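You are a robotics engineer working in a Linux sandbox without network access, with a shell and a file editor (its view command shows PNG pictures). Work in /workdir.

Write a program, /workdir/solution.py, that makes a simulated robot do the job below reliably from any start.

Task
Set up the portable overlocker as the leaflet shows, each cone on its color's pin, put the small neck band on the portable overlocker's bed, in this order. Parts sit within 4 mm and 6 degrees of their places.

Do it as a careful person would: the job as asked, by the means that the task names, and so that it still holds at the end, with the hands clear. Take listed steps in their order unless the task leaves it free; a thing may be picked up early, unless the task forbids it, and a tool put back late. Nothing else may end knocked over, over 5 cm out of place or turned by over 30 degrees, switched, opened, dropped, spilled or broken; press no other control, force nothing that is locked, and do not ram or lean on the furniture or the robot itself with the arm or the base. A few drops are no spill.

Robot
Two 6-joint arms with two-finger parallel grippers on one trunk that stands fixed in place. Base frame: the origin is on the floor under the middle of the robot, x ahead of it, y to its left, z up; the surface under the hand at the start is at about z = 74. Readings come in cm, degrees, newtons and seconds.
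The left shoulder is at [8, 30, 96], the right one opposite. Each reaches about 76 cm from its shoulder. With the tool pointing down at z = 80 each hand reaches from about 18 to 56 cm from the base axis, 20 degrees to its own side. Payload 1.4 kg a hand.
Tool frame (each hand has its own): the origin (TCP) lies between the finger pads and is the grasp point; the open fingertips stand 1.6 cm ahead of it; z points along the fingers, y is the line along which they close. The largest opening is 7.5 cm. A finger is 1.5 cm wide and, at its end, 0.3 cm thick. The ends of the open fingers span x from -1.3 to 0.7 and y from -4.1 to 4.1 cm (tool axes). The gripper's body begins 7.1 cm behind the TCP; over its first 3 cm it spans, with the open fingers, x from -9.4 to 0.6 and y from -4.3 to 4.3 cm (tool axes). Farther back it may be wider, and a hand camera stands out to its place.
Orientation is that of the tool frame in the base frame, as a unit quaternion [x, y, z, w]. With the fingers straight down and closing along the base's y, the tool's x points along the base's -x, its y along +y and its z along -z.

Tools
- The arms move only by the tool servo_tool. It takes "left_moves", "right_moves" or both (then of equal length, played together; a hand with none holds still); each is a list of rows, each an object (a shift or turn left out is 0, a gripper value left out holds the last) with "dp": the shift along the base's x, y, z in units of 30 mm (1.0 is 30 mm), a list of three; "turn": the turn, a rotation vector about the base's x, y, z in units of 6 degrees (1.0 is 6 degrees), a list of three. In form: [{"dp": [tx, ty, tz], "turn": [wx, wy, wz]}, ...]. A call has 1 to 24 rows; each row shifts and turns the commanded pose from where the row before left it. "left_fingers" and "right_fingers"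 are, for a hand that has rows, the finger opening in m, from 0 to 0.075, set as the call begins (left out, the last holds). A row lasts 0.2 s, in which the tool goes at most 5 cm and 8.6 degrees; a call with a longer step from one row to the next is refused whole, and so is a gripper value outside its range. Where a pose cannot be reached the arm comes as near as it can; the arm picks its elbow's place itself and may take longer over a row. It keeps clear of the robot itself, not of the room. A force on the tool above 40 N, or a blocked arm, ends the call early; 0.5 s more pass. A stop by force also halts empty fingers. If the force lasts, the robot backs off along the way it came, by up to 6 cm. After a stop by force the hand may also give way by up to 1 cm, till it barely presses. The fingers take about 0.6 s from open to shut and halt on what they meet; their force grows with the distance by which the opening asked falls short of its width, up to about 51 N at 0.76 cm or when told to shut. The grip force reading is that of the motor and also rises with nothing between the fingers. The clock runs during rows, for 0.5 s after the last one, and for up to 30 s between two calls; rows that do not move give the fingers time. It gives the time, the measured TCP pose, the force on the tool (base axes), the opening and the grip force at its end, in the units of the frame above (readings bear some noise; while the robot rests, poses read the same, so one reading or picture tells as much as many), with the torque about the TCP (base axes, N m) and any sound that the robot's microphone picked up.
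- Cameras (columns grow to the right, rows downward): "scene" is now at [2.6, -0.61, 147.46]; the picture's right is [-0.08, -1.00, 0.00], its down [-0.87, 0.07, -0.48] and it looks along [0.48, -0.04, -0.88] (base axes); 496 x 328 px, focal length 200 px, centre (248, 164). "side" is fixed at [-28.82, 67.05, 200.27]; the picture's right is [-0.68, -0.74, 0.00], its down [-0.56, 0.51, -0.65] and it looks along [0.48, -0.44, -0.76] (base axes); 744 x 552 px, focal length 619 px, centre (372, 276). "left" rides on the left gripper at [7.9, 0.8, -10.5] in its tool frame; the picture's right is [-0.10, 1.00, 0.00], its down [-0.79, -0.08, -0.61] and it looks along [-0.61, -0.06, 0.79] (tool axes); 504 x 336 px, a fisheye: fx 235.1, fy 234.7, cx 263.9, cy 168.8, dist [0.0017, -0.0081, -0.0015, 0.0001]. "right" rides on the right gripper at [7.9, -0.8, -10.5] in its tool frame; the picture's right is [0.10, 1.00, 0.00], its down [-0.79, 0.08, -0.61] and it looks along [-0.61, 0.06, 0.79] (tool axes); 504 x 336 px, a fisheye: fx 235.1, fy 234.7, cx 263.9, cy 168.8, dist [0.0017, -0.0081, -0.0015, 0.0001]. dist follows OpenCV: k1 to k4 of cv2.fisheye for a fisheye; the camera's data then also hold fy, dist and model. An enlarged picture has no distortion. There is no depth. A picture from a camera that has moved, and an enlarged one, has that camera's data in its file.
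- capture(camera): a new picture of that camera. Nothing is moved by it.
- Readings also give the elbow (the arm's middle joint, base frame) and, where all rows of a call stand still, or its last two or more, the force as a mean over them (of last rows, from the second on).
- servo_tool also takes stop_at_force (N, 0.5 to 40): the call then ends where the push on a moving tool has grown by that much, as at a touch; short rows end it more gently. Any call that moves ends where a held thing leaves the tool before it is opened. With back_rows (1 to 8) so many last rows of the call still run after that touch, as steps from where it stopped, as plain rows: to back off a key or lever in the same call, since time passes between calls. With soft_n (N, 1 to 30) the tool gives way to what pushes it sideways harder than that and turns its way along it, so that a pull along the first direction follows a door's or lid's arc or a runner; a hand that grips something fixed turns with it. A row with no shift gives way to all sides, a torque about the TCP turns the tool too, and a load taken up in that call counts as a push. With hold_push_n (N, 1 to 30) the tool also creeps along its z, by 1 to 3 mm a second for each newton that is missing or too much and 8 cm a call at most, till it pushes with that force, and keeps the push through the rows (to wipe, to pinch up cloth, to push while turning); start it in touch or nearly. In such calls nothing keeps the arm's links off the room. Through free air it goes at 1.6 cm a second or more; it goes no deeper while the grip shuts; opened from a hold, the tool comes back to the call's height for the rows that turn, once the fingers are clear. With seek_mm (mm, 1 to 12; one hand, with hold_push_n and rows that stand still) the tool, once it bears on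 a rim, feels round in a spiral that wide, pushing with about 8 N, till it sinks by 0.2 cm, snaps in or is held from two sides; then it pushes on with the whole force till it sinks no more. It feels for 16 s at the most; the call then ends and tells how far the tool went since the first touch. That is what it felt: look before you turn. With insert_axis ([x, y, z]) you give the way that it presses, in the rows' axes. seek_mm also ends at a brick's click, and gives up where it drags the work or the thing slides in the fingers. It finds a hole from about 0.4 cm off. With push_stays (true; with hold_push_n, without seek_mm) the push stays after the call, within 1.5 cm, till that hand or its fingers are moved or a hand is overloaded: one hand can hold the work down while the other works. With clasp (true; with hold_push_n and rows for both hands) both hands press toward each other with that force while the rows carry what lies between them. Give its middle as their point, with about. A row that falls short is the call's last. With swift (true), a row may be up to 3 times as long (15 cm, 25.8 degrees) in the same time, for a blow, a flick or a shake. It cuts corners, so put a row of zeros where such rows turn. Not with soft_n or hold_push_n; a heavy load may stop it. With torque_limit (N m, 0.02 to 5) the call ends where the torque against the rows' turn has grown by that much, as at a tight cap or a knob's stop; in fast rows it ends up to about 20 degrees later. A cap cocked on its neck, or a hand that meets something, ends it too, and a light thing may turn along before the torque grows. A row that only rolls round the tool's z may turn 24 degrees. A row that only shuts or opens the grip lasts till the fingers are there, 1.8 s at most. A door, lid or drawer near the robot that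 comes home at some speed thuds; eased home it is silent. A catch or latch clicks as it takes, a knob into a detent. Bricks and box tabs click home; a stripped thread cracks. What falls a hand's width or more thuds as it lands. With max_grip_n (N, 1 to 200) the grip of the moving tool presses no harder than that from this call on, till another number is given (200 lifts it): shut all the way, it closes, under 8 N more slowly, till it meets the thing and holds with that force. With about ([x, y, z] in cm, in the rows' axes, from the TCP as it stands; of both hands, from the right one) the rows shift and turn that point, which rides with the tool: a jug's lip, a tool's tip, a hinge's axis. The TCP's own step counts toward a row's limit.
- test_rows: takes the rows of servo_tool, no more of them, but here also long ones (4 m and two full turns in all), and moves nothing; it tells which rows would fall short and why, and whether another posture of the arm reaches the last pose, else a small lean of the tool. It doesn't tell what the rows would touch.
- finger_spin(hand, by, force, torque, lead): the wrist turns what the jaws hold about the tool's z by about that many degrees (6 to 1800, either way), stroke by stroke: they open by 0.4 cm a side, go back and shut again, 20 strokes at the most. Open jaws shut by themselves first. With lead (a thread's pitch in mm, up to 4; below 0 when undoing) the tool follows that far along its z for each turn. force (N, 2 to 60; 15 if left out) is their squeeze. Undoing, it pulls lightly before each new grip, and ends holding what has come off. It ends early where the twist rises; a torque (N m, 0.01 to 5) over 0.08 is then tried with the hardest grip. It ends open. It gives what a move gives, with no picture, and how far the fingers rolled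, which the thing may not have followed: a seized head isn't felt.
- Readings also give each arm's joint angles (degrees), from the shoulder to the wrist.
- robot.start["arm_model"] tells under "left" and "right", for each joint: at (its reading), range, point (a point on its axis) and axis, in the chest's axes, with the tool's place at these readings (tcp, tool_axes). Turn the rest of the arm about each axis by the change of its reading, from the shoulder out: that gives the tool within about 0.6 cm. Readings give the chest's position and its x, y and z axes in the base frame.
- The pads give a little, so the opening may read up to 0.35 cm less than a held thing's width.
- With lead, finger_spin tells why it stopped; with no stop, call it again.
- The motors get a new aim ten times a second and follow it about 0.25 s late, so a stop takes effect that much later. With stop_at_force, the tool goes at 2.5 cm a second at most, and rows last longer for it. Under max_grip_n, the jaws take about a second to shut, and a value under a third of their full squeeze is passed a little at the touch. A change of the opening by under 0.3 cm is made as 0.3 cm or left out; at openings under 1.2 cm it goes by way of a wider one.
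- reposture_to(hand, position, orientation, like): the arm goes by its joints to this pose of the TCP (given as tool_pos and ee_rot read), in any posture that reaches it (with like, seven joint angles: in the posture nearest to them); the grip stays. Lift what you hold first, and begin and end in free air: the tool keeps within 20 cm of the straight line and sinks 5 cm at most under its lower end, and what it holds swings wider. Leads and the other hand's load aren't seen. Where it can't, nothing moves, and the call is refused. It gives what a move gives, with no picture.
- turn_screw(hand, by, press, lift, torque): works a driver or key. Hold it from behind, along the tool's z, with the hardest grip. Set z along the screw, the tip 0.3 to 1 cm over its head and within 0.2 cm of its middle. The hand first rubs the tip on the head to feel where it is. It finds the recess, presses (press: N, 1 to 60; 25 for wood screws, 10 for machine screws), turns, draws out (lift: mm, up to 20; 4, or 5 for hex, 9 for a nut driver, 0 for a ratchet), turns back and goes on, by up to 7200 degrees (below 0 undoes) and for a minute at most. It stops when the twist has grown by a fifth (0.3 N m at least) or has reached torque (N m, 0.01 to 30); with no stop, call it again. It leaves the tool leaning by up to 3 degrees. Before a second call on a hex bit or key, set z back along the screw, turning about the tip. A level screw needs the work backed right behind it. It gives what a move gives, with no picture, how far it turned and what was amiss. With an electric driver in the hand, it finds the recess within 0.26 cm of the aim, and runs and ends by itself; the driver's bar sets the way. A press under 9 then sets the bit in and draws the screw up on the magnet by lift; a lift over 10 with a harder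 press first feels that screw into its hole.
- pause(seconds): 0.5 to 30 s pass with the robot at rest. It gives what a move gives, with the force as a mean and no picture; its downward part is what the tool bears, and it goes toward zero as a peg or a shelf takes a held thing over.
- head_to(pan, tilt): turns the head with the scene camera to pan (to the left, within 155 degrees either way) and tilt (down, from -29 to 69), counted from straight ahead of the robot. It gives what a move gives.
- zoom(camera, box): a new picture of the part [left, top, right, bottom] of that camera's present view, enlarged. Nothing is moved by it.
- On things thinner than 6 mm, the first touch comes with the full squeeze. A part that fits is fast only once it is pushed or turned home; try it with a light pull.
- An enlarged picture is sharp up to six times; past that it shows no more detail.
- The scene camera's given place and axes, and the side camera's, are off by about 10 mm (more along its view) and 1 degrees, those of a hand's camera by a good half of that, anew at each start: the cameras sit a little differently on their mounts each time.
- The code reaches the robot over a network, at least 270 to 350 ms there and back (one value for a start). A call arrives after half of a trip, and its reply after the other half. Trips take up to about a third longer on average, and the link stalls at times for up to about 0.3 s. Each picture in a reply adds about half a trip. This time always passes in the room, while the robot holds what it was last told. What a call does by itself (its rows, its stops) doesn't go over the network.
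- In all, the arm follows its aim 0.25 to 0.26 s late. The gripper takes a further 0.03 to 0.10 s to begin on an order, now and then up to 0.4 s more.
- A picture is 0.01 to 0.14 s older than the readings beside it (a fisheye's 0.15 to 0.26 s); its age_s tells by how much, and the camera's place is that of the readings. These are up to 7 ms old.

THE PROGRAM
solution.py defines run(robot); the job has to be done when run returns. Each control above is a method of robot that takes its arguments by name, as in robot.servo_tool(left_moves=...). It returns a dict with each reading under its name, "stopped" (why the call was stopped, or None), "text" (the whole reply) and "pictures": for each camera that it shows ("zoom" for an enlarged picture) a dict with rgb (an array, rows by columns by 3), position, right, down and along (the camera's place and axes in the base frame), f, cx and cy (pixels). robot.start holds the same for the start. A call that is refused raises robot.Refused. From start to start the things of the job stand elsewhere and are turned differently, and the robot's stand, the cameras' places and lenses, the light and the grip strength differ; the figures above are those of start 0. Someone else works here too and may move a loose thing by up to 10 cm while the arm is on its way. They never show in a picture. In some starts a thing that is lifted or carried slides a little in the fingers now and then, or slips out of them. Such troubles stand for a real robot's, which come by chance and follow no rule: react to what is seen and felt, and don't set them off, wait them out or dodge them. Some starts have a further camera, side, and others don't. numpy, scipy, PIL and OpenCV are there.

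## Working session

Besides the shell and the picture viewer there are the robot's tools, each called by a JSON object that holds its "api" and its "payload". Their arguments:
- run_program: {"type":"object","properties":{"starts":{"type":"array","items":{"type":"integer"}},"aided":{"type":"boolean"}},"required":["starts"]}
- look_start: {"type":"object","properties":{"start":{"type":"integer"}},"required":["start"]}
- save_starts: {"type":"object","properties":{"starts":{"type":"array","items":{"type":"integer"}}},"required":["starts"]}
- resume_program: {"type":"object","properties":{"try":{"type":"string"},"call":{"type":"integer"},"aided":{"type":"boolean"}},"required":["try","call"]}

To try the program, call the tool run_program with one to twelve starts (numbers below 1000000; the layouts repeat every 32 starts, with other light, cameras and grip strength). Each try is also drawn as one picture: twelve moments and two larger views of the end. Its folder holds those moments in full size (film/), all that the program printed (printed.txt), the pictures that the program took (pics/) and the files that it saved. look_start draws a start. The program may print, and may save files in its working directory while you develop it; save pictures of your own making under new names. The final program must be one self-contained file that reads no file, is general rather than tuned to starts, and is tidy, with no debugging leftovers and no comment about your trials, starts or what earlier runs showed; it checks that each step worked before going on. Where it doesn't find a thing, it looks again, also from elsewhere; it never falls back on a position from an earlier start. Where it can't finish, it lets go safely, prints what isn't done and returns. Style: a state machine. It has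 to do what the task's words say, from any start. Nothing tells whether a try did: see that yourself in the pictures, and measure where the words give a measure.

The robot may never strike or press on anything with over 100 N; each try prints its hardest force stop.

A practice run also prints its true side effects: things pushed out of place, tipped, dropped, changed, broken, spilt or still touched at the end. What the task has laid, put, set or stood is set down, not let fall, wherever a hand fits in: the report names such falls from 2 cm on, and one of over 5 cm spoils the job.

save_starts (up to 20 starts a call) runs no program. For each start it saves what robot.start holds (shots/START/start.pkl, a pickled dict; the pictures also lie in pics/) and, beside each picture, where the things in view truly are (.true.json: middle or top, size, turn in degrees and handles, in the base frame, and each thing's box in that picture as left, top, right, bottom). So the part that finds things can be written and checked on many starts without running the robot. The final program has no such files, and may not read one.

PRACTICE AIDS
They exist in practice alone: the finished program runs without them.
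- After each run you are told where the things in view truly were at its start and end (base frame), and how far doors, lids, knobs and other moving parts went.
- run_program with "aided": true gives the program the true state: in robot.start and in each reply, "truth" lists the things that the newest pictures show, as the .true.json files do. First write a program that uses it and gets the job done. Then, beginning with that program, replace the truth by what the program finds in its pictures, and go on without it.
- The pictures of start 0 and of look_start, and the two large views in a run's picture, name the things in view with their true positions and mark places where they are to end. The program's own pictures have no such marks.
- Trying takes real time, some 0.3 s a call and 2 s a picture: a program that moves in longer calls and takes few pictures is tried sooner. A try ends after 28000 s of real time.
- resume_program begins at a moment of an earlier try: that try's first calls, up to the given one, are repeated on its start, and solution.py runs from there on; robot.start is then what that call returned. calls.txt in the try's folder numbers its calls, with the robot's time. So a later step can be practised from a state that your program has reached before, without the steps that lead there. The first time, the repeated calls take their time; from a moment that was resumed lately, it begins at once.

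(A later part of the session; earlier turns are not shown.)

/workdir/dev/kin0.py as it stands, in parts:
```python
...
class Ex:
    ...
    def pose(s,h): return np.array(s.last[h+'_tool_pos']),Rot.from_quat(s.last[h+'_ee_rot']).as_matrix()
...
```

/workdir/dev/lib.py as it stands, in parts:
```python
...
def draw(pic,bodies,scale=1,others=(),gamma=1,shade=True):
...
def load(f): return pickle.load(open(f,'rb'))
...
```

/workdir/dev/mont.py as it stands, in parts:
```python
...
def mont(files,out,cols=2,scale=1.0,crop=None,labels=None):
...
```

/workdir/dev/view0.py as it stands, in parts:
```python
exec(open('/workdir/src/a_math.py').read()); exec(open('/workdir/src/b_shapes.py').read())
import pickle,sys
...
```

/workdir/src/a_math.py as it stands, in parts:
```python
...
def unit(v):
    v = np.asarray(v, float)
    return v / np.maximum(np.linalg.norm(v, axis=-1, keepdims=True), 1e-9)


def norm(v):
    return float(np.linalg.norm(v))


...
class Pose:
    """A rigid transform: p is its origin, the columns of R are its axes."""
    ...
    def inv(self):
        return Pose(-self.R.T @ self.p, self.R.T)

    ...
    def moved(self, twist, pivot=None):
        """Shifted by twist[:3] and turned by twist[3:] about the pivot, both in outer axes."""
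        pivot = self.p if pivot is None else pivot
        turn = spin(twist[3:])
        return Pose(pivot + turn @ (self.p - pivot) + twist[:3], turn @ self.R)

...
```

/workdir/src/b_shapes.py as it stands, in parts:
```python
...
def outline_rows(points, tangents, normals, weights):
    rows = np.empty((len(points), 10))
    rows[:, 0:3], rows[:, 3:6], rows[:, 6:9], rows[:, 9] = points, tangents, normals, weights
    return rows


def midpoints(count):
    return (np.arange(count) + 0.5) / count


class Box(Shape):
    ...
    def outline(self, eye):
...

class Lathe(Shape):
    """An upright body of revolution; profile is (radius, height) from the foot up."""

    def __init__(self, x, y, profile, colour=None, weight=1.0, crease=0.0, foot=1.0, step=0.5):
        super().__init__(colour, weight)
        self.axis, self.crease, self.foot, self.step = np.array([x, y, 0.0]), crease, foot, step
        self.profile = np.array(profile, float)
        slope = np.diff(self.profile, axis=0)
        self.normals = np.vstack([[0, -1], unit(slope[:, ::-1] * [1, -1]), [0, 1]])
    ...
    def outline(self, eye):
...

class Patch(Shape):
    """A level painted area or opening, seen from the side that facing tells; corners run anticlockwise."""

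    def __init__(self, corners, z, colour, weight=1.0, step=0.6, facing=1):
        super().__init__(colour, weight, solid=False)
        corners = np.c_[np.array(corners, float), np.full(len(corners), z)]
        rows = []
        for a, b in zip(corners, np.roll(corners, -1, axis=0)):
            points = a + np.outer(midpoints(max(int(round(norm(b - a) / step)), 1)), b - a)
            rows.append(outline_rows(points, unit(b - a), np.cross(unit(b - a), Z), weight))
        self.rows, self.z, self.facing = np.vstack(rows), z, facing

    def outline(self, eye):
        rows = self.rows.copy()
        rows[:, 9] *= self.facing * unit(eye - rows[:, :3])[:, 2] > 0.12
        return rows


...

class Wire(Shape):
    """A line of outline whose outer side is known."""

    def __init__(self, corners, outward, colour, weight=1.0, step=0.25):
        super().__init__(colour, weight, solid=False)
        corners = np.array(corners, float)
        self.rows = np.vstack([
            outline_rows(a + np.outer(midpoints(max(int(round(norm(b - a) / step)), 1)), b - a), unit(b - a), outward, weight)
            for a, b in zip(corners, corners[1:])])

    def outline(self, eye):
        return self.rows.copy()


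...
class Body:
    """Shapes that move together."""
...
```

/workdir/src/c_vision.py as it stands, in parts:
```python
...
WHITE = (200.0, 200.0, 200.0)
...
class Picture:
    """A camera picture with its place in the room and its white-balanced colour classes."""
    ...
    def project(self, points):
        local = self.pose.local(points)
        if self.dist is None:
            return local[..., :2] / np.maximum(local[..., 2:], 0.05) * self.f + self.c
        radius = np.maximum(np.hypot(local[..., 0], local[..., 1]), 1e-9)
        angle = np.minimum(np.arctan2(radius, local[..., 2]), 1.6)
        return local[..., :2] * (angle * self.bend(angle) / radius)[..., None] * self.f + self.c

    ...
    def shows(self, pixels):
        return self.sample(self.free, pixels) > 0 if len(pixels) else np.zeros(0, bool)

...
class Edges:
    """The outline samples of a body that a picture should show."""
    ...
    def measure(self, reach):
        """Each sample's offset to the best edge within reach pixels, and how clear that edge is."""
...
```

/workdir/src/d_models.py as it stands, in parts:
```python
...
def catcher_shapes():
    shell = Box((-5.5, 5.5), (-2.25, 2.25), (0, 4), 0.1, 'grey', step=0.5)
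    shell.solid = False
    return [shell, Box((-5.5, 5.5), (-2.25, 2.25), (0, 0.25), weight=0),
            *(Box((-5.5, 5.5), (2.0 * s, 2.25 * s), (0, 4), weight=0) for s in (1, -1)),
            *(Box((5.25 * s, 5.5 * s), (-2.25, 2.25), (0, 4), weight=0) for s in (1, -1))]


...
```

```bash
cd /workdir; for f in build lib dbg aid x3 x4 feas; do echo "#### $f"; cat dev/$f.py; done; cat runs/007_start0/printed.txt | tail -30
```

```text
#### build
import glob,sys
s=''.join(open(f).read() for f in sorted(glob.glob('/workdir/src/[a-z]_*.py')))
for f in sys.argv[1:]: s+='\n\n'+open('/workdir/dev/'+f+'.py').read()
open('/workdir/solution.py','w').write(s); compile(s,'solution.py','exec'); print(s.count('\n'),'lines')
#### lib
import glob,os
import resource; resource.setrlimit(resource.RLIMIT_AS,(3000<<20,3000<<20)); os.environ["OPENBLAS_NUM_THREADS"]="1"
for f in sorted(glob.glob('/workdir/src/[a-z]_*.py')): exec(compile(open(f).read(),f,'exec'))
import pickle,sys,time,json
sys.path.insert(0,'/workdir/dev')
from mont import mont
np.set_printoptions(suppress=True,precision=2,linewidth=170)
def draw(pic,bodies,scale=1,others=(),gamma=1,shade=True):
    im=(255*(pic.rgb[...,::-1]/255.)**gamma).astype(np.uint8)
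    if shade: im[pic.free==0,1]=np.minimum(im[pic.free==0,1],235)+20
    im=cv2.resize(im,None,fx=scale,fy=scale,interpolation=cv2.INTER_CUBIC)
    for b in bodies:
        e=Edges(pic,b,[o for o in bodies if o is not b]+list(others),b.pose.p)
        for u,w in zip(e.pixels,e.crease):
            cv2.circle(im,tuple(np.round(((u+.5)*scale-.5)*8).astype(int)),7,(255,255,0) if w else (255,0,255),-1,cv2.LINE_AA,3)
    return im
def load(f): return pickle.load(open(f,'rb'))
def first(d): return list(d['pictures'].values())[0]
def toolpose(d,h): return Pose(d[h+'_tool_pos'],Rotation.from_quat(d[h+'_ee_rot']).as_matrix())
#### dbg
import pickle,time,traceback
np.set_printoptions(suppress=True,precision=2,linewidth=200)
T0=time.time(); DBG={'n':0,'truth':None,'calls':0}
def say(*a): print(f'[{DBG["calls"]}|{DBG.get("clock",0):.0f}]',*a,flush=True)
_call=Rig.call
def call(self,control,**kw):
    r=_call(self,control,**kw); DBG['calls']+=1; DBG['clock']=r.get('clock',DBG.get('clock',0))
    if r.get('truth') and r.get('pictures'): DBG['truth']=r['truth']
    if r.get('stopped'): say('STOPPED',r['stopped'])
    DBG['last']=r
    return r
Rig.call=call
def overlay(pic,bodies,tag,others=(),scale=2):
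    im=cv2.resize((255*(pic.rgb[...,::-1]/255.)**.75).astype(np.uint8),None,fx=scale,fy=scale,interpolation=cv2.INTER_CUBIC)
    for b in bodies:
        e=Edges(pic,b,[o for o in bodies if o is not b]+list(others),b.pose.p)
        for u,w in zip(e.pixels,e.crease):
            cv2.circle(im,tuple(np.round(((u+.5)*scale-.5)*8).astype(int)),6,(255,255,0) if w else (255,0,255),-1,cv2.LINE_AA,3)
    cv2.imwrite(f'o{DBG["calls"]:04d}_{tag}.jpg',im,[1,88])
def true_pose(t,kinds):
    k=kinds[t['name']]; R=spin(Z*(t['yaw']+(90 if t['name']=='bed extension' else 0)))
    return Pose(np.array(t['centre'])-R@k.middle,R)
def true_machine():
    for t in DBG['truth'] or []:
        if 'top' in t: DBG['M']=upright(t['top'],t['yaw'])@Pose((11,17,-9.5))
    return DBG.get('M')
def versus(bench,part):
    M=true_machine()
    if M is None: return ''
    mine=bench.machine.pose.local(part.middle); C=[t for t in DBG['truth'] if t['name'].split()[-1]==part.name.split()[-1] and 'centre' in t]
    if not C: return 'untold'
    t=min(C,key=lambda t:norm(M.local(t['centre'])-mine))
    return f"err {mine-M.local(t['centre'])} tilt {part.pose.tilt:.1f}/{t.get('tilt')} yaw {part.pose.yaw:.1f}/{t.get('yaw')}"
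_refit=Bench.refit
def refit(self,part,pictures,cov,search=False):
    b=part.pose; q=_refit(self,part,pictures,cov,search)
    say(f'refit {part.name} q{q:.2f} at',self.machine.pose.local(part.pose.p),'d',b.twist_to(part.pose),versus(self,part))
    for i,p in enumerate(pictures): overlay(p,[part.body,self.machine],part.name.split()[-1]+str(i),self.things(part))
    return q
Bench.refit=refit
_learn=Arm.learn
def learn(self,pic,lm,others):
    b=self.tool; f=_learn(self,pic,lm,others); d=b.twist_to(self.tool)
    if f.quality<.5 or norm(d[:3])>.25 or norm(d[3:])>.5: say(f'learn {self.name} q{f.quality:.2f} n{f.agreed:.0f}',d)
    return f
Arm.learn=learn
_fm=Arm.find_mount
def fm(self,pic):
    q,m=_fm(self,pic); say(f'mount {self.name} q{q:.2f}',self.given_mount.twist_to(m)); return q,m
Arm.find_mount=fm
#### aid
def aided_setup(robot):
    b=Bench(robot); rig=b.rig; T=robot.start['truth']; DBG['truth']=T
    K={'cone holder':holder_kind(),'thread cone':cone_kind('red'),'bed extension':extension_kind(),'trim catcher':catcher_kind(),'thread tree':tree_kind()}
    off=np.round((np.array([t for t in T if 'band' in t['name']][0]['centre'])-[31.5,-29.3,74.2])/5)*5
    b.clutter=[Body([Hull([(x,y,z) for y in(-4,-46) for x,z in((67,74),(80,101),(85,74))]),Box((-50,120),(-90,-66),(0,200)),Box((46,62),(42.5,57),(74,83),3),Box((45.5,60),(-62,-48),(74,84),3)],Pose(off))]
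    for arm in rig.arms:
        arm.fingers(3.0); out=unit((arm.tool.p-arm_base(arm.side))*[1,1,0])
        arm.glide(Pose((arm_base(arm.side)+24*out)*[1,1,0]+91*Z,arm.tool.R),2.5)
        arm.glide(arm.tool.shifted(9*Z),2.5)
    b.machine=Body(machine_shapes(),true_machine())
    b.park={}
    for arm in rig.arms:
        az=arm.side*(70 if arm.side>0 or off[1]<10 else 0)
        b.park[arm.name]=np.array([az,-35,75,88-6,0,0.]); b.park[arm.name]=joints_for(arm.side,arm_base(arm.side)*[1,1,0]+spin(Z*az)@[19,0,101],aimed(az,10))[0][0]
        b.travel_to(arm,b.park[arm.name]); arm.fingers(5.0)
    rig.look(); T=DBG['truth']
    M=b.machine.pose; pics=[rig.look_at(M([(-18,-34,0),(-18,6,0),(18,6,0),(18,-34,0),(16,-20,26)])),rig.look_at(M([(-17,5,0),(-17,-28,0),(3,-28,10)])),rig.look_at(M([(-8,5,0),(17,5,0),(17,-25,12)]))]
    f=fit_pose(b.machine,pics,spread(1.5,1.5),pivot=M((0,-12,5))); f=fit_pose(b.machine.at(f.pose),pics,spread(.5,.7),pivot=M((0,-12,5)),search=False)
    rig.correction=M@f.pose.inv(); say('scene',f.quality,M.twist_to(f.pose))
    full=rig.look()
    for t in T:
        if t['name'] in K:
            k,n=K[t['name']],t['name']
            if n=='thread cone':
                u=full.project(np.array([t['centre']])); c=max(CONE_COLOURS,key=lambda c:Picture.sample(full.colour(c,1),u)[0]); k,n=cone_kind(c),c+' cone'
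            b.parts.append(Part(n,k,true_pose(t,K)))
            if n=='thread tree': b.clutter.append(Body([Box((-2,2),(-2,2),(0,3.2))],b.parts[-1].pose))
    return b
def named(b,n): return [p for p in b.parts if n in p.name]
def state(arm,tag=''):
    r=DBG['last']; say(tag,'tool',arm.tool.p,'read',arm.reading.p,'F',arm.force,'open',arm.opening,r.get(arm.name+'_grasp_force'))
LOG=[]
def keep(pic,tag,b):
    d=list(DBG['last']['pictures'].values())[0]; LOG.append((tag,d,pic.pose.p,pic.pose.R,b.machine.pose.p,b.machine.pose.R,[(p.name,p.pose.p,p.pose.R) for p in b.parts])); pickle.dump(LOG,open('views.pkl','wb'))
def closeup(b,arm,points,dist,tag,taste=None,without=None):
    j=b.viewpoint(arm,np.array(points,float),dist,taste=taste,without=without)
    if j is None: say('no view',tag); return
    b.travel_to(arm,j); p=b.hand_look(arm); keep(p,tag,b); overlay(p,[b.machine]+[q.body for q in b.parts],tag); return p
def toward(point,direction,w=4): return lambda j,e: w*(1-unit(e-point)@unit(direction))
#### x3
def run(robot):
    b=aided_setup(robot); L,R=b.rig.arms; M=b.machine.pose
    for arm in (L,R):
        b.calibrate(arm); b.travel_to(arm,b.park[arm.name])
    ext,cat,tree=named(b,'ext')[0],named(b,'catcher')[0],named(b,'tree')[0]
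    g=M@upright((-13.15,-17,2.2),90)
    c=plan_carry([R],ext.kind,ext.pose,g.shifted(1.4*Z),2.5,b.scenery(ext))
    grip=b.take(ext,c); state(R,'taken')
    b.go(R,Pose(M((-12,-12,34)),aimed(60,30)),ext); b.see_held(R,ext)
    # underside
    T=Pose(M((-10,-14,40)),aimed(75,95)); b.go(R,T,ext); b.see_held(R,ext)
    try: closeup(b,L,[ext.pose((x,0,-.5)) for x in(-6,6)],(18,26),'under',toward(ext.pose.p,-ext.pose.R[:,2],8))
    except Setback as e: say(e)
    b.travel_to(L,b.park['left']); grip=b.see_held(R,ext)
    b.go(R,b.tool_for(ext,grip,g.shifted(4*Z),c.place.tool),ext)
    b.line_up(R,ext,g.shifted(4*Z)); grip=b.line_up(R,ext,g.shifted(1.9*Z))
    for k in range(6):
        r=R.send([row_of([0,0,-.25,0,0,0]),STILL,STILL]); state(R,f'down{k}')
    print(r['text'])
    ext.pose=R.tool@grip; b.see_held(R,ext)
    r=R.fingers(6.3); print(r['text']); ext.pose=Pose(g.p,ext.pose.R); b.refit(ext,[b.hand_look(R)],spread(.5,2),True)
    R.glide(R.tool.shifted(4*Z)); b.refit(ext,[b.hand_look(R)],spread(.5,2),True)
    for d in([-1,-.3,1],[0,-1,1.2],[-1,-1,.8]):
        P=M([(5,-30,3),(14,-30,3)]); closeup(b,R,P,(16,24),'tray',toward(P.mean(0),d))
    for d in([-1,0,1],[-.3,.3,1],[-1,.6,.7]): closeup(b,R,[cat.pose((x,0,4.5)) for x in(-4,4)],(16,22),'cat',toward(cat.middle,d))
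    for z,d in((5,[-1,.3,.7]),(15,[-1,.5,.3]),(24,[-1,.7,.2])): closeup(b,R,[tree.pose((-1,0,z))],(18,24),'tree',toward(tree.pose((0,0,z)),d))
    say('time',time.time()-T0)
#### x4
def run(robot):
    b=aided_setup(robot); L,R=b.rig.arms; M=b.machine.pose
    b.calibrate(L)
    for spot,ori in(((12,0,16),aimed(-20,20)),((-12,0,16),aimed(0,10))):
        b.go(L,Pose(M(spot),ori))
        for ax in range(2):
            p0=L.reading; out=[]
            for s in [1]*6+[-1]*10+[1]*6:
                t=np.zeros(6); t[ax]=.04*s; L.send([row_of(t)]); out.append(L.reading.p-p0.p)
            print('axis',ax); print((np.array(out).T*100).round().astype(int))
        # dither test
        for amp in(0,.25):
            p0=L.reading; out=[]; tot=np.zeros(3); g=np.random.default_rng(0)
            for k in range(10):
                d=np.r_[g.normal(0,.08,2),0]; tot+=d
                pts=[d+amp*f*np.array([np.cos(a),np.sin(a),np.cos(a)*.7]) for f,a in zip(np.linspace(1,0,9),np.arange(9)*2.4)] if amp else [d]
                L.send([row_of(np.r_[v,0,0,0]) for v in np.diff([np.zeros(3)]+pts,axis=0)]); out.append(L.reading.p-p0.p-tot)
            print('dither',amp); print((np.array(out).T*100).round().astype(int))
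        p0=L.reading; out=[]
        for s in [1]*4+[-1]*8+[1]*4:
            L.send([row_of([0,0,.5*s,0,0,0])]*2); out.append(p0.twist_to(L.reading))
        print('vertical'); print((np.array(out).T*100).round().astype(int))
    # contact tests on bed with shut fingers
    L.fingers(0); b.go(L,Pose(M((-6,-11,15)),aimed(-40,10)))
    for f in(2,4,8):
        z0=L.reading.p.copy()
        r=L.send([row_of([0,0,-.4,0,0,0])]*16,stop_at_force=f); state(L,f'stop{f}'); z1=L.reading.p.copy()
        L.send([STILL]*3); state(L,'still')
        L.send([row_of([0,0,1,0,0,0])]*3); state(L,'up3'); print(L.reading.p-z1)
    L.send([row_of([0,0,-.4,0,0,0])]*16,stop_at_force=4)
    r=L.send([STILL]*6,hold_push_n=8,insert_axis=[0,0,-1]); state(L,'push'); print(r['text'].split('left_tool_pos')[0], r['text'].split('head pan')[1]); z1=L.reading.p.copy()
    L.send([STILL]*3); state(L,'still')
    L.send([row_of([0,0,1,0,0,0])]*3); state(L,'up3'); print(L.reading.p-z1)
    L.send([row_of([0,0,-.4,0,0,0])]*16,stop_at_force=4)
    r=L.send([STILL]*3,hold_push_n=8,seek_mm=4,insert_axis=[0,0,-1]); state(L,'seek'); print(r['text'].split('left_tool_pos')[0], r['text'].split('head pan')[1],list(r)); z1=L.reading.p.copy()
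    L.send([row_of([0,0,1,0,0,0])]*3); state(L,'up3'); print(L.reading.p-z1)
#### feas
exec(open('/workdir/dev/lib.py').read())
def truth(st):
    T=[]
    for f in sorted(glob.glob(f'/workdir/shots/{st}/pics/*.true.json')):
        for t in json.load(open(f))['things']:
            if not any(t['name']==u['name'] and t.get('centre')==u.get('centre') for u in T): T.append(t)
    return T
KINDS={'cone holder':holder_kind(),'thread cone':cone_kind('red'),'bed extension':extension_kind(),'trim catcher':catcher_kind(),'thread tree':tree_kind()}
def world(st,flip=0):
    T=truth(st); parts=[]; fixed=[]
    off=np.round((np.array([t for t in T if 'band' in t['name']][0]['centre'])-[31.5,-29.3,74.2])/5)*5
    T=[t for t in T if t['name'] not in('grey cardigan','orange shorts')]+[dict(name='grey cardigan',corners=np.array([[47,44,0],[61,42.4,0],[61,56,0],[46,56,0]])+off,top_z=83),dict(name='orange shorts',corners=np.array([[45.8,-48,0],[45.8,-60.5,0],[59.6,-61,0],[59.9,-49,0]])+off,top_z=85)]
    for t in T:
        n=t['name']
        if 'top' in t: M=upright(t['top'],t['yaw'])@Pose((11,17,-9.5))
        elif n in KINDS:
            k=KINDS[n]; R=spin(Z*(t['yaw']+(90 if n=='bed extension' else 0)))
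            if t['tilt']>45: R=spin(Z*(t['yaw']+180*flip))@spin(X*t['tilt'])
            parts.append([n,Pose(np.array(t['centre'])-R@k.middle,R)])
            if n=='thread tree': fixed.append(Body([Box((-2,2),(-2,2),(0,3.2))],parts[-1][1]))
        elif n in('grey cardigan','orange shorts'):
            c=np.array(t['corners'])[:,:2]; m=c.mean(0)
            fixed.append(Body([Hull(np.r_[np.c_[m+(c-m)*1.1,[74]*4],np.c_[m+(c-m)*.8,[t['top_z']]*4]])]))
            pass
    fixed+=[Body([Box((0,120),(-100,100),(60,74)),Box((-9,15.5),(-44,44),(60,84)),Lathe(-5.5,0,[(4,80),(4,150)])]),
        Body([Hull([(x,y,z) for y in(-4,-46) for x,z in((67,74),(80,101),(85,74))]),Box((-50,120),(-90,-66),(0,200))],Pose(off)),Body(machine_shapes(),M)]
    return M,parts,fixed
def desc(c):
    def d(s): 
        z=s.tool.R[:,2]; j,r=c.arm.joints_to(s.tool.p[None],s.tool.R[None]); return f'{s.cost:.1f}(t{angle_between(z,-Z):.0f} h{heading(z):.0f} r{r[0]:.0f})'
    return f"{'RL'[c.arm.side>0]} g{c.grasp.cost:.1f}/w{c.grasp.width}@{c.grasp.pose.p[0]:.0f},{c.grasp.pose.p[2]:.0f} {d(c.pick)} {d(c.place)}"
if __name__=='__main__':
  arms=[Reach(1),Reach(-1)]
  for a in sys.argv[1:]:
    st=int(a.rstrip('f')); M,parts,fixed=world(st,a.endswith('f')); print('---',a,M.p)
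    jobs=[('bed extension',upright((-13.15,-17,2.2+1.4),90),2.5),('trim catcher',Pose((9.7,-29.5,.4)),3.5)]
    jobs+=[('cone holder',Pose((x,0,3.5)),8.3) for x in PINS.values()]+[('thread cone',Pose((x,0,3.9)),8.3) for x in PINS.values()]+[('thread tree',Pose((0,0,3.5)),4.5)]
    done=set()
    for n,g,rise in jobs:
        t0=time.time(); C=[i for i,p in enumerate(parts) if p[0]==n and i not in done]
        if n=='thread cone':
            o=sorted([i for i,p in enumerate(parts) if p[0]==n],key=lambda i:i)
        i=min(C,key=lambda i:parts[i][1].p[0])
        obs=fixed+[KINDS[p[0]].body.at(p[1]) for j,p in enumerate(parts) if j!=i]
        c=plan_carry(arms,KINDS[n],parts[i][1],M@g,rise,obs)
        if c is None or c.cost>(3.2 if 'ext' in n else 2.5) or 'tree' in n or len(sys.argv)<4: print(f'{n[-7:]:8}',parts[i][1].p.round(0),round(parts[i][1].tilt),desc(c) if c else 'NONE',f'{time.time()-t0:.1f}s')
        parts[i][1]=M@g; done.add(i)
 [ 2  5  5  5  1 -3 -1 -2 -2 -1  2  2  2  2  3  3  3  4  4  4  4  1]]
dither 0
[[-1 -6 -1 -6 -7 -2 -2 -6 -3 -6]
 [ 0 -1  2 -3  2  1  5  3  5  2]
 [-1 -1 -2 -3 -3 -3 -4 -5 -5 -9]]
dither 0.25
[[  1  -5   7  -5  -3  -3 -11  -4 -10 -17]
 [ -5  -5  -3   1   0  -4  -7  -2  -4  -3]
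 [  4   5   5   3   3   6  -1  -5   2  -2]]
vertical
[[   6    9    5    2   -3    0   -3    4   12   13   14    0   11    3   10    3]
 [  -1   -3   -9   -8   -1    2    2    0    3   -1    0    6   -5   -6    0   -3]
 [  81  184  283  390  310  206  113   11  -80 -185 -290 -383 -311 -210 -113  -10]
 [   0   11    1    1    1    0    0   -1   -1   11   -1   -1    0    0   -1    1]
 [   0  -12    0    0    0    0    0    0    0  -12    0    0  -11  -11  -11    0]
 [   0    1  -11  -11  -11    0    0   11   11   12   11   11    0    0   11  -11]]
Traceback (most recent call last):
  File "solution.py", line 1527, in run
    L.fingers(0); b.go(L,Pose(M((-6,-11,15)),aimed(-40,10)))
                  ~~~~^^^^^^^^^^^^^^^^^^^^^^^^^^^^^^^^^^^^^^
  File "solution.py", line 1296, in go
    self.travel_to(arm, joints[0], held, speed)
    ~~~~~~~~~~~~~~^^^^^^^^^^^^^^^^^^^^^^^^^^^^^
  File "solution.py", line 1290, in travel_to
    raise Setback('the %s arm did not arrive' % arm.name)
<run_path>.Setback: the left arm did not arrive
```

View /workdir/runs/007_start0/film.png

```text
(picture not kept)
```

View /workdir/start0/pics/000_side.png

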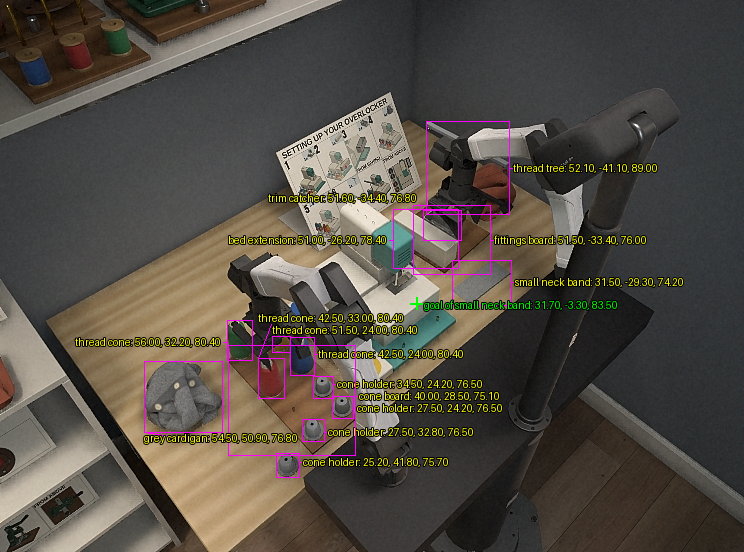

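```bash
cd /workdir; ls runs/006_start0/*.jpg | tail -20; cat dev/mont.py; python - <<'E'
exec(open('dev/lib.py').read())
V=load('runs/006_start0/views.pkl')
ims=[]
for v in V:
    print(v[0],v[2])
    ims.append(cv2.cvtColor((255*(np.asarray(v[1]['rgb'])/255.)**.7).astype(np.uint8),cv2.COLOR_RGB2BGR))
rows=[np.hstack(ims[i:i+3]) for i in range(1,len(ims)-2,3)]
cv2.imwrite('tmp/m.png',np.vstack(rows))
E
```

```text
runs/006_start0/o0055_extension0.jpg
runs/006_start0/o0059_extension0.jpg
runs/006_start0/o0063_extension0.jpg
runs/006_start0/o0067_extension0.jpg
runs/006_start0/o0071_extension0.jpg
runs/006_start0/o0075_extension0.jpg
runs/006_start0/o0079_extension0.jpg
runs/006_start0/o0083_extension0.jpg
runs/006_start0/o0093_extension0.jpg
runs/006_start0/o0095_extension0.jpg
runs/006_start0/o0097_extension0.jpg
runs/006_start0/o0099_tray.jpg
runs/006_start0/o0101_tray.jpg
runs/006_start0/o0103_tray.jpg
runs/006_start0/o0105_cat.jpg
runs/006_start0/o0107_cat.jpg
runs/006_start0/o0109_cat.jpg
runs/006_start0/o0111_tree.jpg
runs/006_start0/o0113_tree.jpg
runs/006_start0/o0115_tree.jpg
import sys,cv2,numpy as np
def mont(files,out,cols=2,scale=1.0,crop=None,labels=None):
    ims=[]
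    for i,f in enumerate(files):
        im=cv2.imread(f) if isinstance(f,str) else f
        if im is None: im=np.zeros((100,100,3),np.uint8)
        if crop: im=im[crop[1]:crop[3],crop[0]:crop[2]]
        im=cv2.resize(im,None,fx=scale,fy=scale,interpolation=cv2.INTER_CUBIC if scale>1 else cv2.INTER_AREA)
        lab=labels[i] if labels else (f[-32:] if isinstance(f,str) else str(i))
        cv2.putText(im,lab,(3,12),cv2.FONT_HERSHEY_SIMPLEX,0.4,(0,255,255),1)
        ims.append(im)
    h=max(i.shape[0] for i in ims);w=max(i.shape[1] for i in ims)
    rows=(len(ims)+cols-1)//cols
    M=np.zeros((rows*h,cols*w,3),np.uint8)
    for k,i in enumerate(ims):
        M[k//cols*h:k//cols*h+i.shape[0],k%cols*w:k%cols*w+i.shape[1]]=i
    cv2.imwrite(out,M)
if __name__=='__main__':
    mont(sys.argv[4:],sys.argv[1],int(sys.argv[2]),float(sys.argv[3]))
under [ 34.33  28.32 111.7 ]
tray [ 39.13 -29.74  87.7 ]
tray [ 46.51 -33.96  91.12]
tray [ 40.55 -31.58  88.84]
cat [ 38.41 -36.81  89.68]
cat [ 38.86 -33.15  91.48]
cat [ 37.44 -28.09  89.46]
tree [ 30.26 -33.54  88.32]
tree [ 33.09 -31.66  96.92]
tree [ 33.16 -26.54 102.97]
```

View /workdir/tmp/m.png

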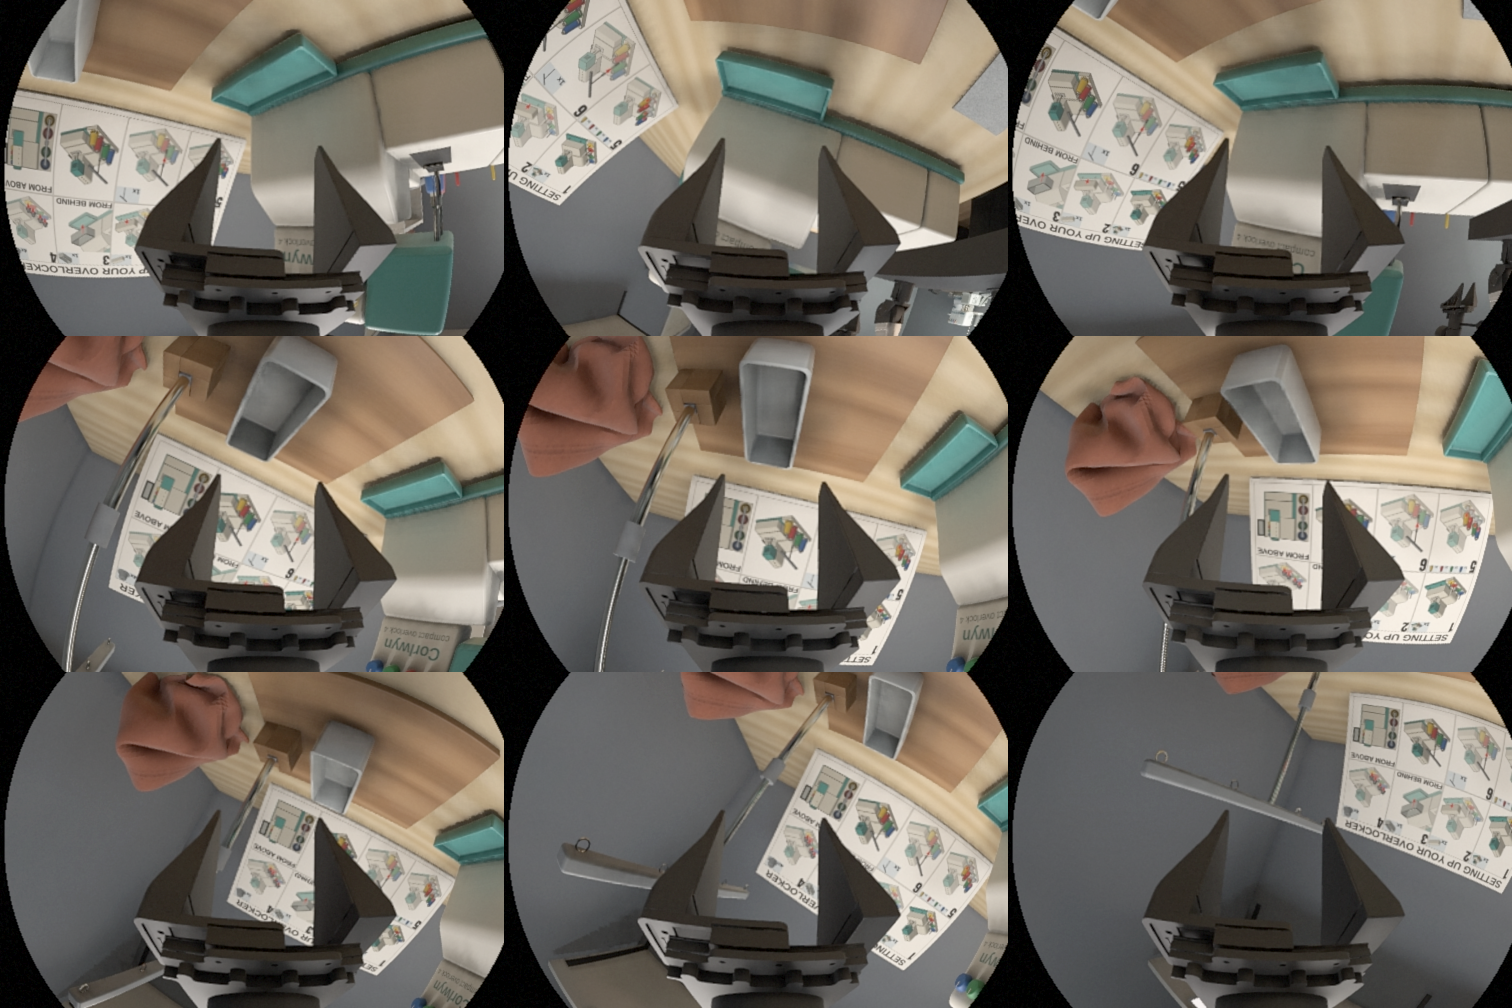

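```bash
cd /workdir; ls runs/*/pics | grep -i zoom | head -30; ls tmp | head -80
```

```text
001_zoom.json
001_zoom.png
002_zoom.json
002_zoom.png
003_zoom.json
003_zoom.png
004_zoom.json
004_zoom.png
010_zoom.json
010_zoom.png
011_zoom.json
011_zoom.png
012_zoom.json
012_zoom.png
013_zoom.json
013_zoom.png
014_zoom.json
014_zoom.png
015_zoom.json
015_zoom.png
016_zoom.json
016_zoom.png
017_zoom.json
017_zoom.png
018_zoom.json
018_zoom.png
019_zoom.json
019_zoom.png
020_zoom.json
020_zoom.png
A.pkl
M.pkl
V.pkl
f1.txt
f2.txt
m.png
m1.png
m2.png
m3.png
m4.png
mount.pkl
t.py
```

```bash
cd /workdir; cat > dev/pfit.py <<'E'
exec(open('/workdir/dev/lib.py').read())
def views(f,tags=None):
    out=[]
    for tag,d,p,R,mp,mR,parts in load(f):
        if tags and tag not in tags: continue
        pic=Picture(d,WHITE); pic.pose=Pose(p,R); pic.tag=tag; pic.M=Pose(mp,mR); pic.parts={n:Pose(a,b) for n,a,b in parts}
        pic.free[215:]=0
        out.append(pic)
    return out
def pfit(make,P,sig,pics,others=(),reaches=(6,5,4,3,2,2),camsig=None):
    """make(P)->Body ; P dict; sig dict of prior sigmas"""
    names=list(sig); x0=np.array([P[n] for n in names],float); x=x0.copy(); S=np.array([sig[n] for n in names],float)
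    poses0=[p.pose for p in pics]; cam=np.zeros((len(pics),6))
    def B(x): return make({**P,**dict(zip(names,x))})
    for reach in reaches:
        b=B(x); J=[];r=[];w=[]
        for i,pic in enumerate(pics):
            e=Edges(pic,b,others,pic.pose.p)
            if not len(e): continue
            off,cl=e.measure(reach); cols=[]
            n0=len(b.outline(pic.pose.p)[0])
            for k in range(len(x)):
                for h in(1e-3,-1e-3):
                    y=x.copy(); y[k]+=h; rows=B(y).outline(pic.pose.p)[0]
                    if len(rows)==n0: break
                cols.append(np.clip(((pic.project(rows[e.index,:3])-e.pixels)*e.normals).sum(1)/h,-300,300))
            C=np.zeros((len(e),6*len(pics))); C[:,6*i:6*i+6]=-e.motion_across
            J.append(np.c_[np.array(cols).T,C]); r.append(off); w.append(cl*e.weights)
        J=np.vstack(J); r=np.concatenate(r); w=np.concatenate(w)
        cs=np.tile(camsig if camsig is not None else [1e-3]*6,len(pics)); pr=1/np.r_[S,cs]**2; step=np.zeros(J.shape[1])
        for tol in np.linspace(.6,.3,4)*reach:
            t=w/(1+((r-J@step)/tol)**2)**2; H=(J.T*t)@J+np.diag(pr)
            step=np.linalg.solve(H,(J.T*t)@r-pr*np.r_[x-x0,cam.ravel()])
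        x+=step[:len(x)]; cam+=step[len(x):].reshape(-1,6)
        for pic,p0,c in zip(pics,poses0,cam): pic.pose=p0.moved(c)
    sd=np.sqrt(np.diag(np.linalg.inv(H)))
    print(' '.join(f'{n}={v:.2f}±{s:.2f}' for n,v,s in zip(names,x,sd)),'| agree',(w*(abs(r-J@step)<1)).sum()/len(w))
    if camsig is not None: print(cam)
    return {**P,**dict(zip(names,x))}
def crops(pics,bodies,centre,half=70,scale=4,cols=3,out='/workdir/tmp/m.png',raw=False):
    ims=[]
    for p in pics:
        u=p.project(np.array([centre]))[0]
        if not p.shows(u[None])[0]: continue
        for bs in ([[]] if raw else [])+[bodies]:
            im=cv2.copyMakeBorder(draw(p,bs,scale,gamma=.7,shade=False),*[half*scale]*4,0); x,y=(u*scale).astype(int)
            ims.append(im[y:y+2*half*scale,x:x+2*half*scale].copy())
    mont(ims,out,cols)
E
cat > tmp/t.py <<'E'
exec(open('/workdir/dev/pfit.py').read())
V=views('runs/006_start0/views.pkl',('tray','cat','tree'))
M=V[0].M; c=V[0].parts['trim catcher']; print(c.p,c.yaw)
crops(V[3:8],[Body(catcher_shapes(),c)],c((0,0,2)),half=80,scale=3)
E
python tmp/t.py; grep -h -A12 '"trim catcher"' shots/0/pics/000_scene.true.json | tr -d ' \n' | cut -c1-400; python - <<'E'
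import json
for t in json.load(open('/workdir/shots/0/pics/000_side.true.json'))['things']: print({k:v for k,v in t.items() if k not in('box',)})
E
```

```text
[ 51.6 -34.4  74.8] 4.0
{"time_s":0.0,"things":[{"name":"coneholder","centre":[27.5,32.8,76.5],"size":[4.8,4.6,3.4],"yaw":90.0,"tilt":0,"foot_top_z":[74.8,78.2],"box":[148,203,162,216]},{"name":"threadcone","centre":[51.5,24.0,80.4],"size":[5.7,5.4,11.3],"yaw":90.0,"tilt":0,"foot_top_z":[74.8,86.1],"box":[171,135,190,158]},{"name":"coneholder","centre":[27.5,24.2,76.5],"size":[4.8,4.6,3.4],"yaw":90.0,"tilt":0,"foot_top_z
{'name': 'cone holder', 'centre': [27.5, 32.8, 76.5], 'size': [4.8, 4.6, 3.4], 'yaw': 90.0, 'tilt': 0, 'foot_top_z': [74.8, 78.2]}
{'name': 'thread cone', 'centre': [51.5, 24.0, 80.4], 'size': [5.7, 5.4, 11.3], 'yaw': 90.0, 'tilt': 0, 'foot_top_z': [74.8, 86.1]}
{'name': 'cone holder', 'centre': [27.5, 24.2, 76.5], 'size': [4.8, 4.6, 3.4], 'yaw': 90.0, 'tilt': 0, 'foot_top_z': [74.8, 78.2]}
{'name': 'thread cone', 'centre': [42.5, 33.0, 80.4], 'size': [5.7, 5.4, 11.3], 'yaw': 90.0, 'tilt': 0, 'foot_top_z': [74.8, 86.1]}
{'name': 'cone holder', 'centre': [25.2, 41.8, 75.7], 'size': [4.8, 4.6, 3.4], 'yaw': 60.0, 'tilt': 0, 'foot_top_z': [74.0, 77.4]}
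{'name': 'thread cone', 'centre': [56.0, 32.2, 80.4], 'size': [5.7, 5.4, 11.3], 'yaw': -167.0, 'tilt': 0, 'foot_top_z': [74.8, 86.1]}
{'name': 'cone holder', 'centre': [34.5, 24.2, 76.5], 'size': [4.8, 4.6, 3.4], 'yaw': 90.0, 'tilt': 0, 'foot_top_z': [74.8, 78.2]}
{'name': 'thread cone', 'centre': [42.5, 24.0, 80.4], 'size': [5.7, 5.4, 11.3], 'yaw': 90.0, 'tilt': 0, 'foot_top_z': [74.8, 86.1]}
{'name': 'thread tree', 'centre': [52.1, -41.1, 89.0], 'size': [26.4, 1.5, 28.4], 'yaw': 4.0, 'tilt': 1, 'foot_top_z': [74.8, 103.2]}
{'name': 'bed extension', 'centre': [51.0, -26.2, 78.4], 'size': [5.5, 19.2, 7.3], 'yaw': -86.0, 'tilt': 0, 'foot_top_z': [74.8, 82.1]}
{'name': 'trim catcher', 'centre': [51.6, -34.4, 76.8], 'size': [11.0, 4.5, 4.0], 'yaw': 4.0, 'tilt': 0, 'foot_top_z': [74.8, 78.8]}
{'name': 'small neck band', 'centre': [31.5, -29.3, 74.2], 'corners': [[28.3, -20.7, 74.1], [28.0, -37.2, 74.1], [34.9, -37.2, 74.2], [34.9, -20.7, 74.1]], 'top_z': 74.3, 'own_corners': [[28.0, -37.2, 74.1], [34.6, -37.3, 74.1], [34.9, -37.2, 74.2], [28.3, -37.2, 74.3]], 'lies_open': 0.55}
{'name': "portable overlocker's bed", 'top': [31.7, -3.3, 83.5], 'size': [11.2, 20.0], 'yaw': 0.0}
{'name': 'cone board', 'centre': [40.0, 28.5, 75.1], 'size': [15.5, 33.0, 2.2], 'yaw': -90.0, 'tilt': 0, 'foot_top_z': [74.0, 76.2]}
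{'name': 'fittings board', 'centre': [51.5, -33.4, 76.0], 'size': [21.0, 21.0, 4.0], 'yaw': -86.0, 'tilt': 0, 'foot_top_z': [74.0, 78.0]}
{'name': 'grey cardigan', 'centre': [54.5, 50.9, 76.8], 'corners': [[47.0, 44.2, 74.5], [60.9, 42.4, 74.3], [61.3, 54.1, 74.8], [45.9, 54.7, 77.6]], 'top_z': 83.2, 'own_corners': [[55.3, 58.3, 74.3], [61.5, 43.0, 74.3], [54.4, 45.4, 74.5], [48.8, 51.1, 74.2]], 'lies_open': 0.16, 'neck': [60.3, 53.6, 74.2]}
```

View /workdir/tmp/m.png

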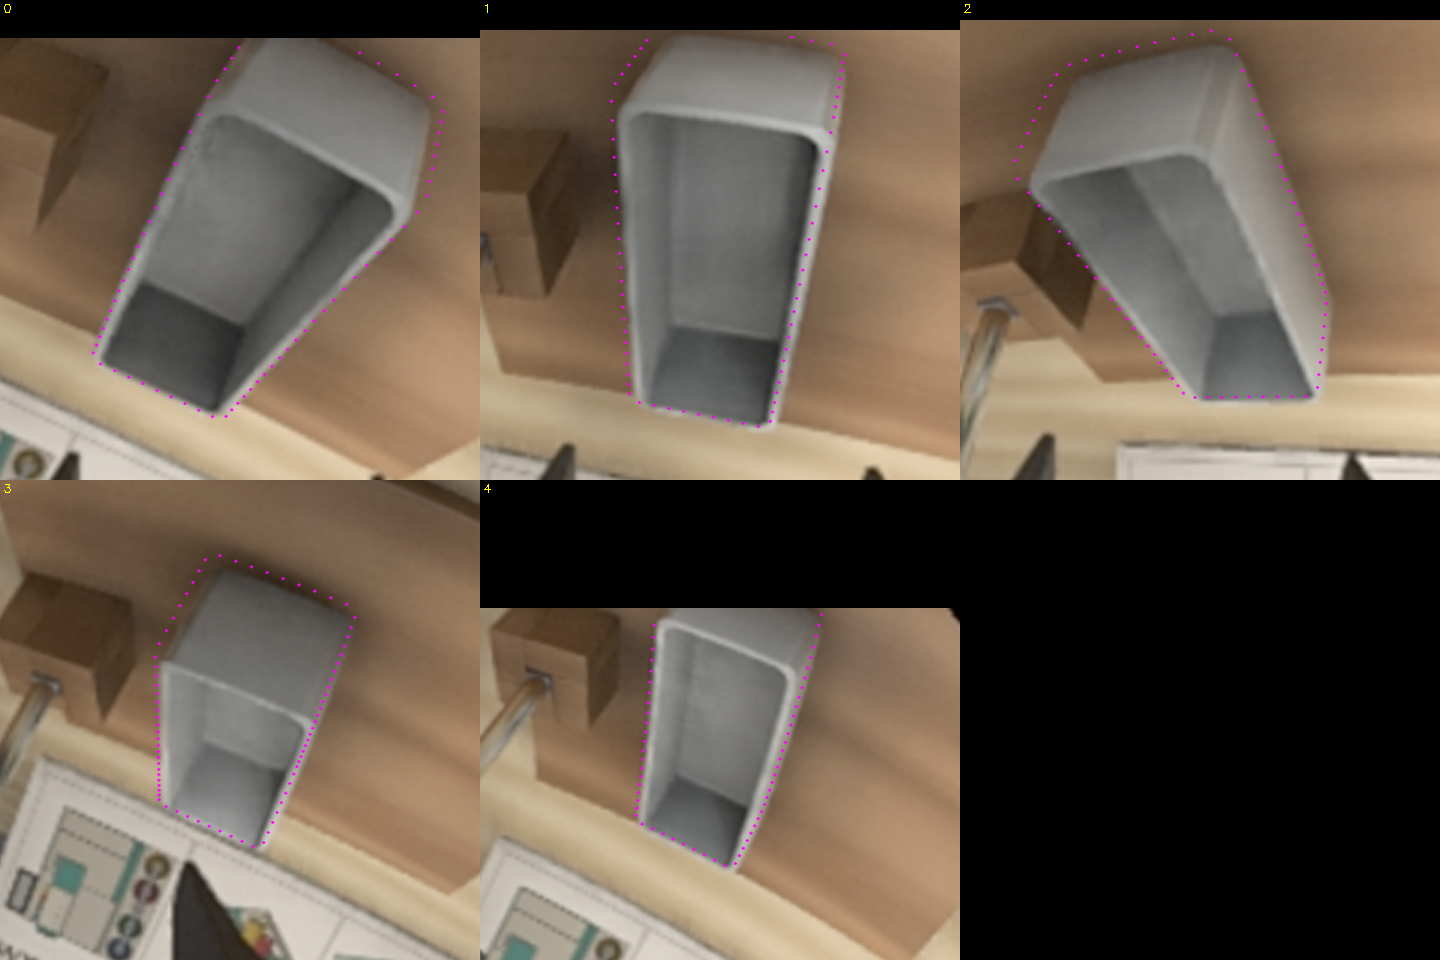

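```bash
cd /workdir; python - <<'E'
s=open('src/b_shapes.py').read()
a=s.index('class Lathe(Shape):'); b=s.index('class Patch(Shape):')
new='''def rounded_rim(core, radius, step):
    """Points round a rounded rectangle, and the outward direction at each."""
    angle = 2 * np.pi * midpoints(4 * max(int(round(np.pi / 2 * radius / step)), 1 if core.any() else 3))
    radial = np.c_[np.cos(angle), np.sin(angle), 0 * angle]
    centres = np.sign(radial) * core
    for out, along in ((X, Y), (-X, Y), (Y, X), (-Y, X)):
        count = int(round(2 * core @ along / step))
        centres = np.vstack([centres, out * core + np.outer(2 * midpoints(count) - 1, along * core)])
        radial = np.vstack([radial, np.tile(out, (count, 1))])
    return centres + radius * radial, radial


class Lathe(Shape):
    """An upright body of revolution; profile is (radius, height) from the foot up.

    With a core, the axis is a rectangle of these half sizes, which makes a prism with rounded corners.
    """

    def __init__(self, x, y, profile, colour=None, weight=1.0, crease=0.0, foot=1.0, step=0.5, core=(0, 0)):
        super().__init__(colour, weight)
        self.axis, self.crease, self.foot, self.step = np.array([x, y, 0.0]), crease, foot, step
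        self.profile, self.core = np.array(profile, float), np.r_[core, 0.0]
        slope = np.diff(self.profile, axis=0)
        self.normals = np.vstack([[0, -1], unit(slope[:, ::-1] * [1, -1]), [0, 1]])
        self.rims = [rounded_rim(self.core, r, step) for r, _ in self.profile]
        reach = self.core + self.profile[:, 0].max() * (X + Y)
        self.low, self.high = self.axis - reach + self.profile[0, 1] * Z, self.axis + reach + self.profile[-1, 1] * Z
        self.pieces = [np.vstack([self.axis + points + z * Z for (points, _), z in zip(self.rims, self.profile[:, 1])])]

    def distance(self, points):
        (x, y, _), z = np.maximum(np.abs(points - self.axis) - self.core, 0).T, points[:, 2]
        side = np.hypot(x, y) - np.interp(z, self.profile[:, 1], self.profile[:, 0])
        ends = np.maximum(self.low[2] - z, z - self.high[2])
        return np.hypot(np.maximum(side, 0), np.maximum(ends, 0)) + np.minimum(np.maximum(side, ends), 0)

    def flanks(self, eye, corner):
        """The lines along which the eye's rays graze the surface round one corner of the core."""
        eye = eye - corner
        for start, end, (nr, nz) in zip(self.profile, self.profile[1:], self.normals[1:]):
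            if nr < 0.3:
                continue
            r, z = (start + np.outer(midpoints(max(int(round(norm(end - start) / self.step)), 1)), end - start)).T
            cosine = (nr * r[0] + nz * (z[0] - eye[2])) / (nr * max(np.hypot(eye[0], eye[1]), 1e-6))
            for sign in (1, -1):
                angle = np.arctan2(eye[1], eye[0]) + sign * np.arccos(np.clip(cosine, -1, 1))
                radial = np.array([np.cos(angle), np.sin(angle), 0])
                yield outline_rows(corner + np.outer(r, radial) + np.outer(z, Z), nr * Z - nz * radial,
                                   nr * radial + nz * Z, float(abs(cosine) < 1 and min(radial * corner) >= 0))

    def outline(self, eye):
        eye = eye - self.axis
        rows = []
        for k, (points, radial) in enumerate(self.rims):
            points = points + self.profile[k, 1] * Z
            below, above = (n[0] * radial + n[1] * Z for n in self.normals[k:k + 2])
            sees_below, sees_above = ((eye - points) * below).sum(1) > 0, ((eye - points) * above).sum(1) > 0
            bend = np.linalg.det(self.normals[k:k + 2])
            weights = np.where(sees_below != sees_above, float(bend > 0), -self.crease * sees_below * (bend > 0.7))
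            rows.append(outline_rows(points, radial[:, [1, 0, 2]] * [-1, 1, 0], unit(below + above),
                                     weights * (self.foot if k == 0 else 1.0)))
        for corner in {(x * self.core[0], y * self.core[1], 0) for x in (1, -1) for y in (1, -1)}:
            rows += self.flanks(eye, np.array(corner))
        rows = np.vstack(rows)
        rows[:, :3] += self.axis
        rows[:, 9] *= self.weight
        return rows


'''
new=new.replace("for corner in {(x * self.core[0], y * self.core[1], 0) for x in (1, -1) for y in (1, -1)}:","for corner in sorted({(x * self.core[0], y * self.core[1], 0) for x in (1, -1) for y in (1, -1)}):")
s=s[:a]+new+s[b:]
s=s.replace('''class Wire(Shape):''','''class Mouth(Shape):
    """The inner edge of an open box's rim."""

    def __init__(self, x, y, z, core, radius, colour, weight=1.0, step=0.5):
        super().__init__(colour, weight, solid=False)
        points, radial = rounded_rim(np.r_[core, 0.0], radius, step)
        self.rows = outline_rows(points + [x, y, z], np.cross(Z, radial), -radial, -weight)

    def outline(self, eye):
        rows = self.rows.copy()
        rows[:, 9] *= unit(eye - rows[:, :3])[:, 2] > 0.4
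        return rows


class Wire(Shape):''')
open('src/b_shapes.py','w').write(s)
E
cat > tmp/t.py <<'E'
exec(open('/workdir/dev/pfit.py').read())
V=views('runs/006_start0/views.pkl',('tray','cat','tree'))
M=V[0].M; c=V[0].parts['trim catcher']
def mk(P):
    return Body([Lathe(0,0,[(P['r']-P['t'],0),(P['r'],P['h'])],'grey',crease=.5,foot=.6,core=(P['a']-P['r'],P['b']-P['r'])),Mouth(0,0,P['h']+.01,(P['a']-P['r'],P['b']-P['r']),P['r']-P['w'],'grey',.5)],c)
P=dict(r=.6,t=0.,h=4,a=5.5,b=2.25,w=.2)
P=pfit(mk,P,dict(r=.3,t=.2,h=.03,a=.03,b=.03,w=.1),V[3:8],camsig=[.3]*3+[.4]*3)
crops(V[3:8],[mk(P)],c((0,0,2)),half=80,scale=3)
E
python tmp/t.py
```

```text
r=0.61±0.07 t=0.03±0.04 h=4.00±0.03 a=5.47±0.03 b=2.25±0.01 w=0.02±0.01 | agree 0.44229185318518405
[[-0.12  0.03  0.02 -0.01 -0.18 -0.12]
 [-0.12 -0.13 -0.04  0.01 -0.22 -0.26]
 [-0.38  0.08  0.18 -0.27  0.21 -0.02]
 [-0.23 -0.12 -0.07 -0.07  0.28 -0.22]
 [-0.23 -0.13  0.    0.01 -0.11 -0.07]]
```

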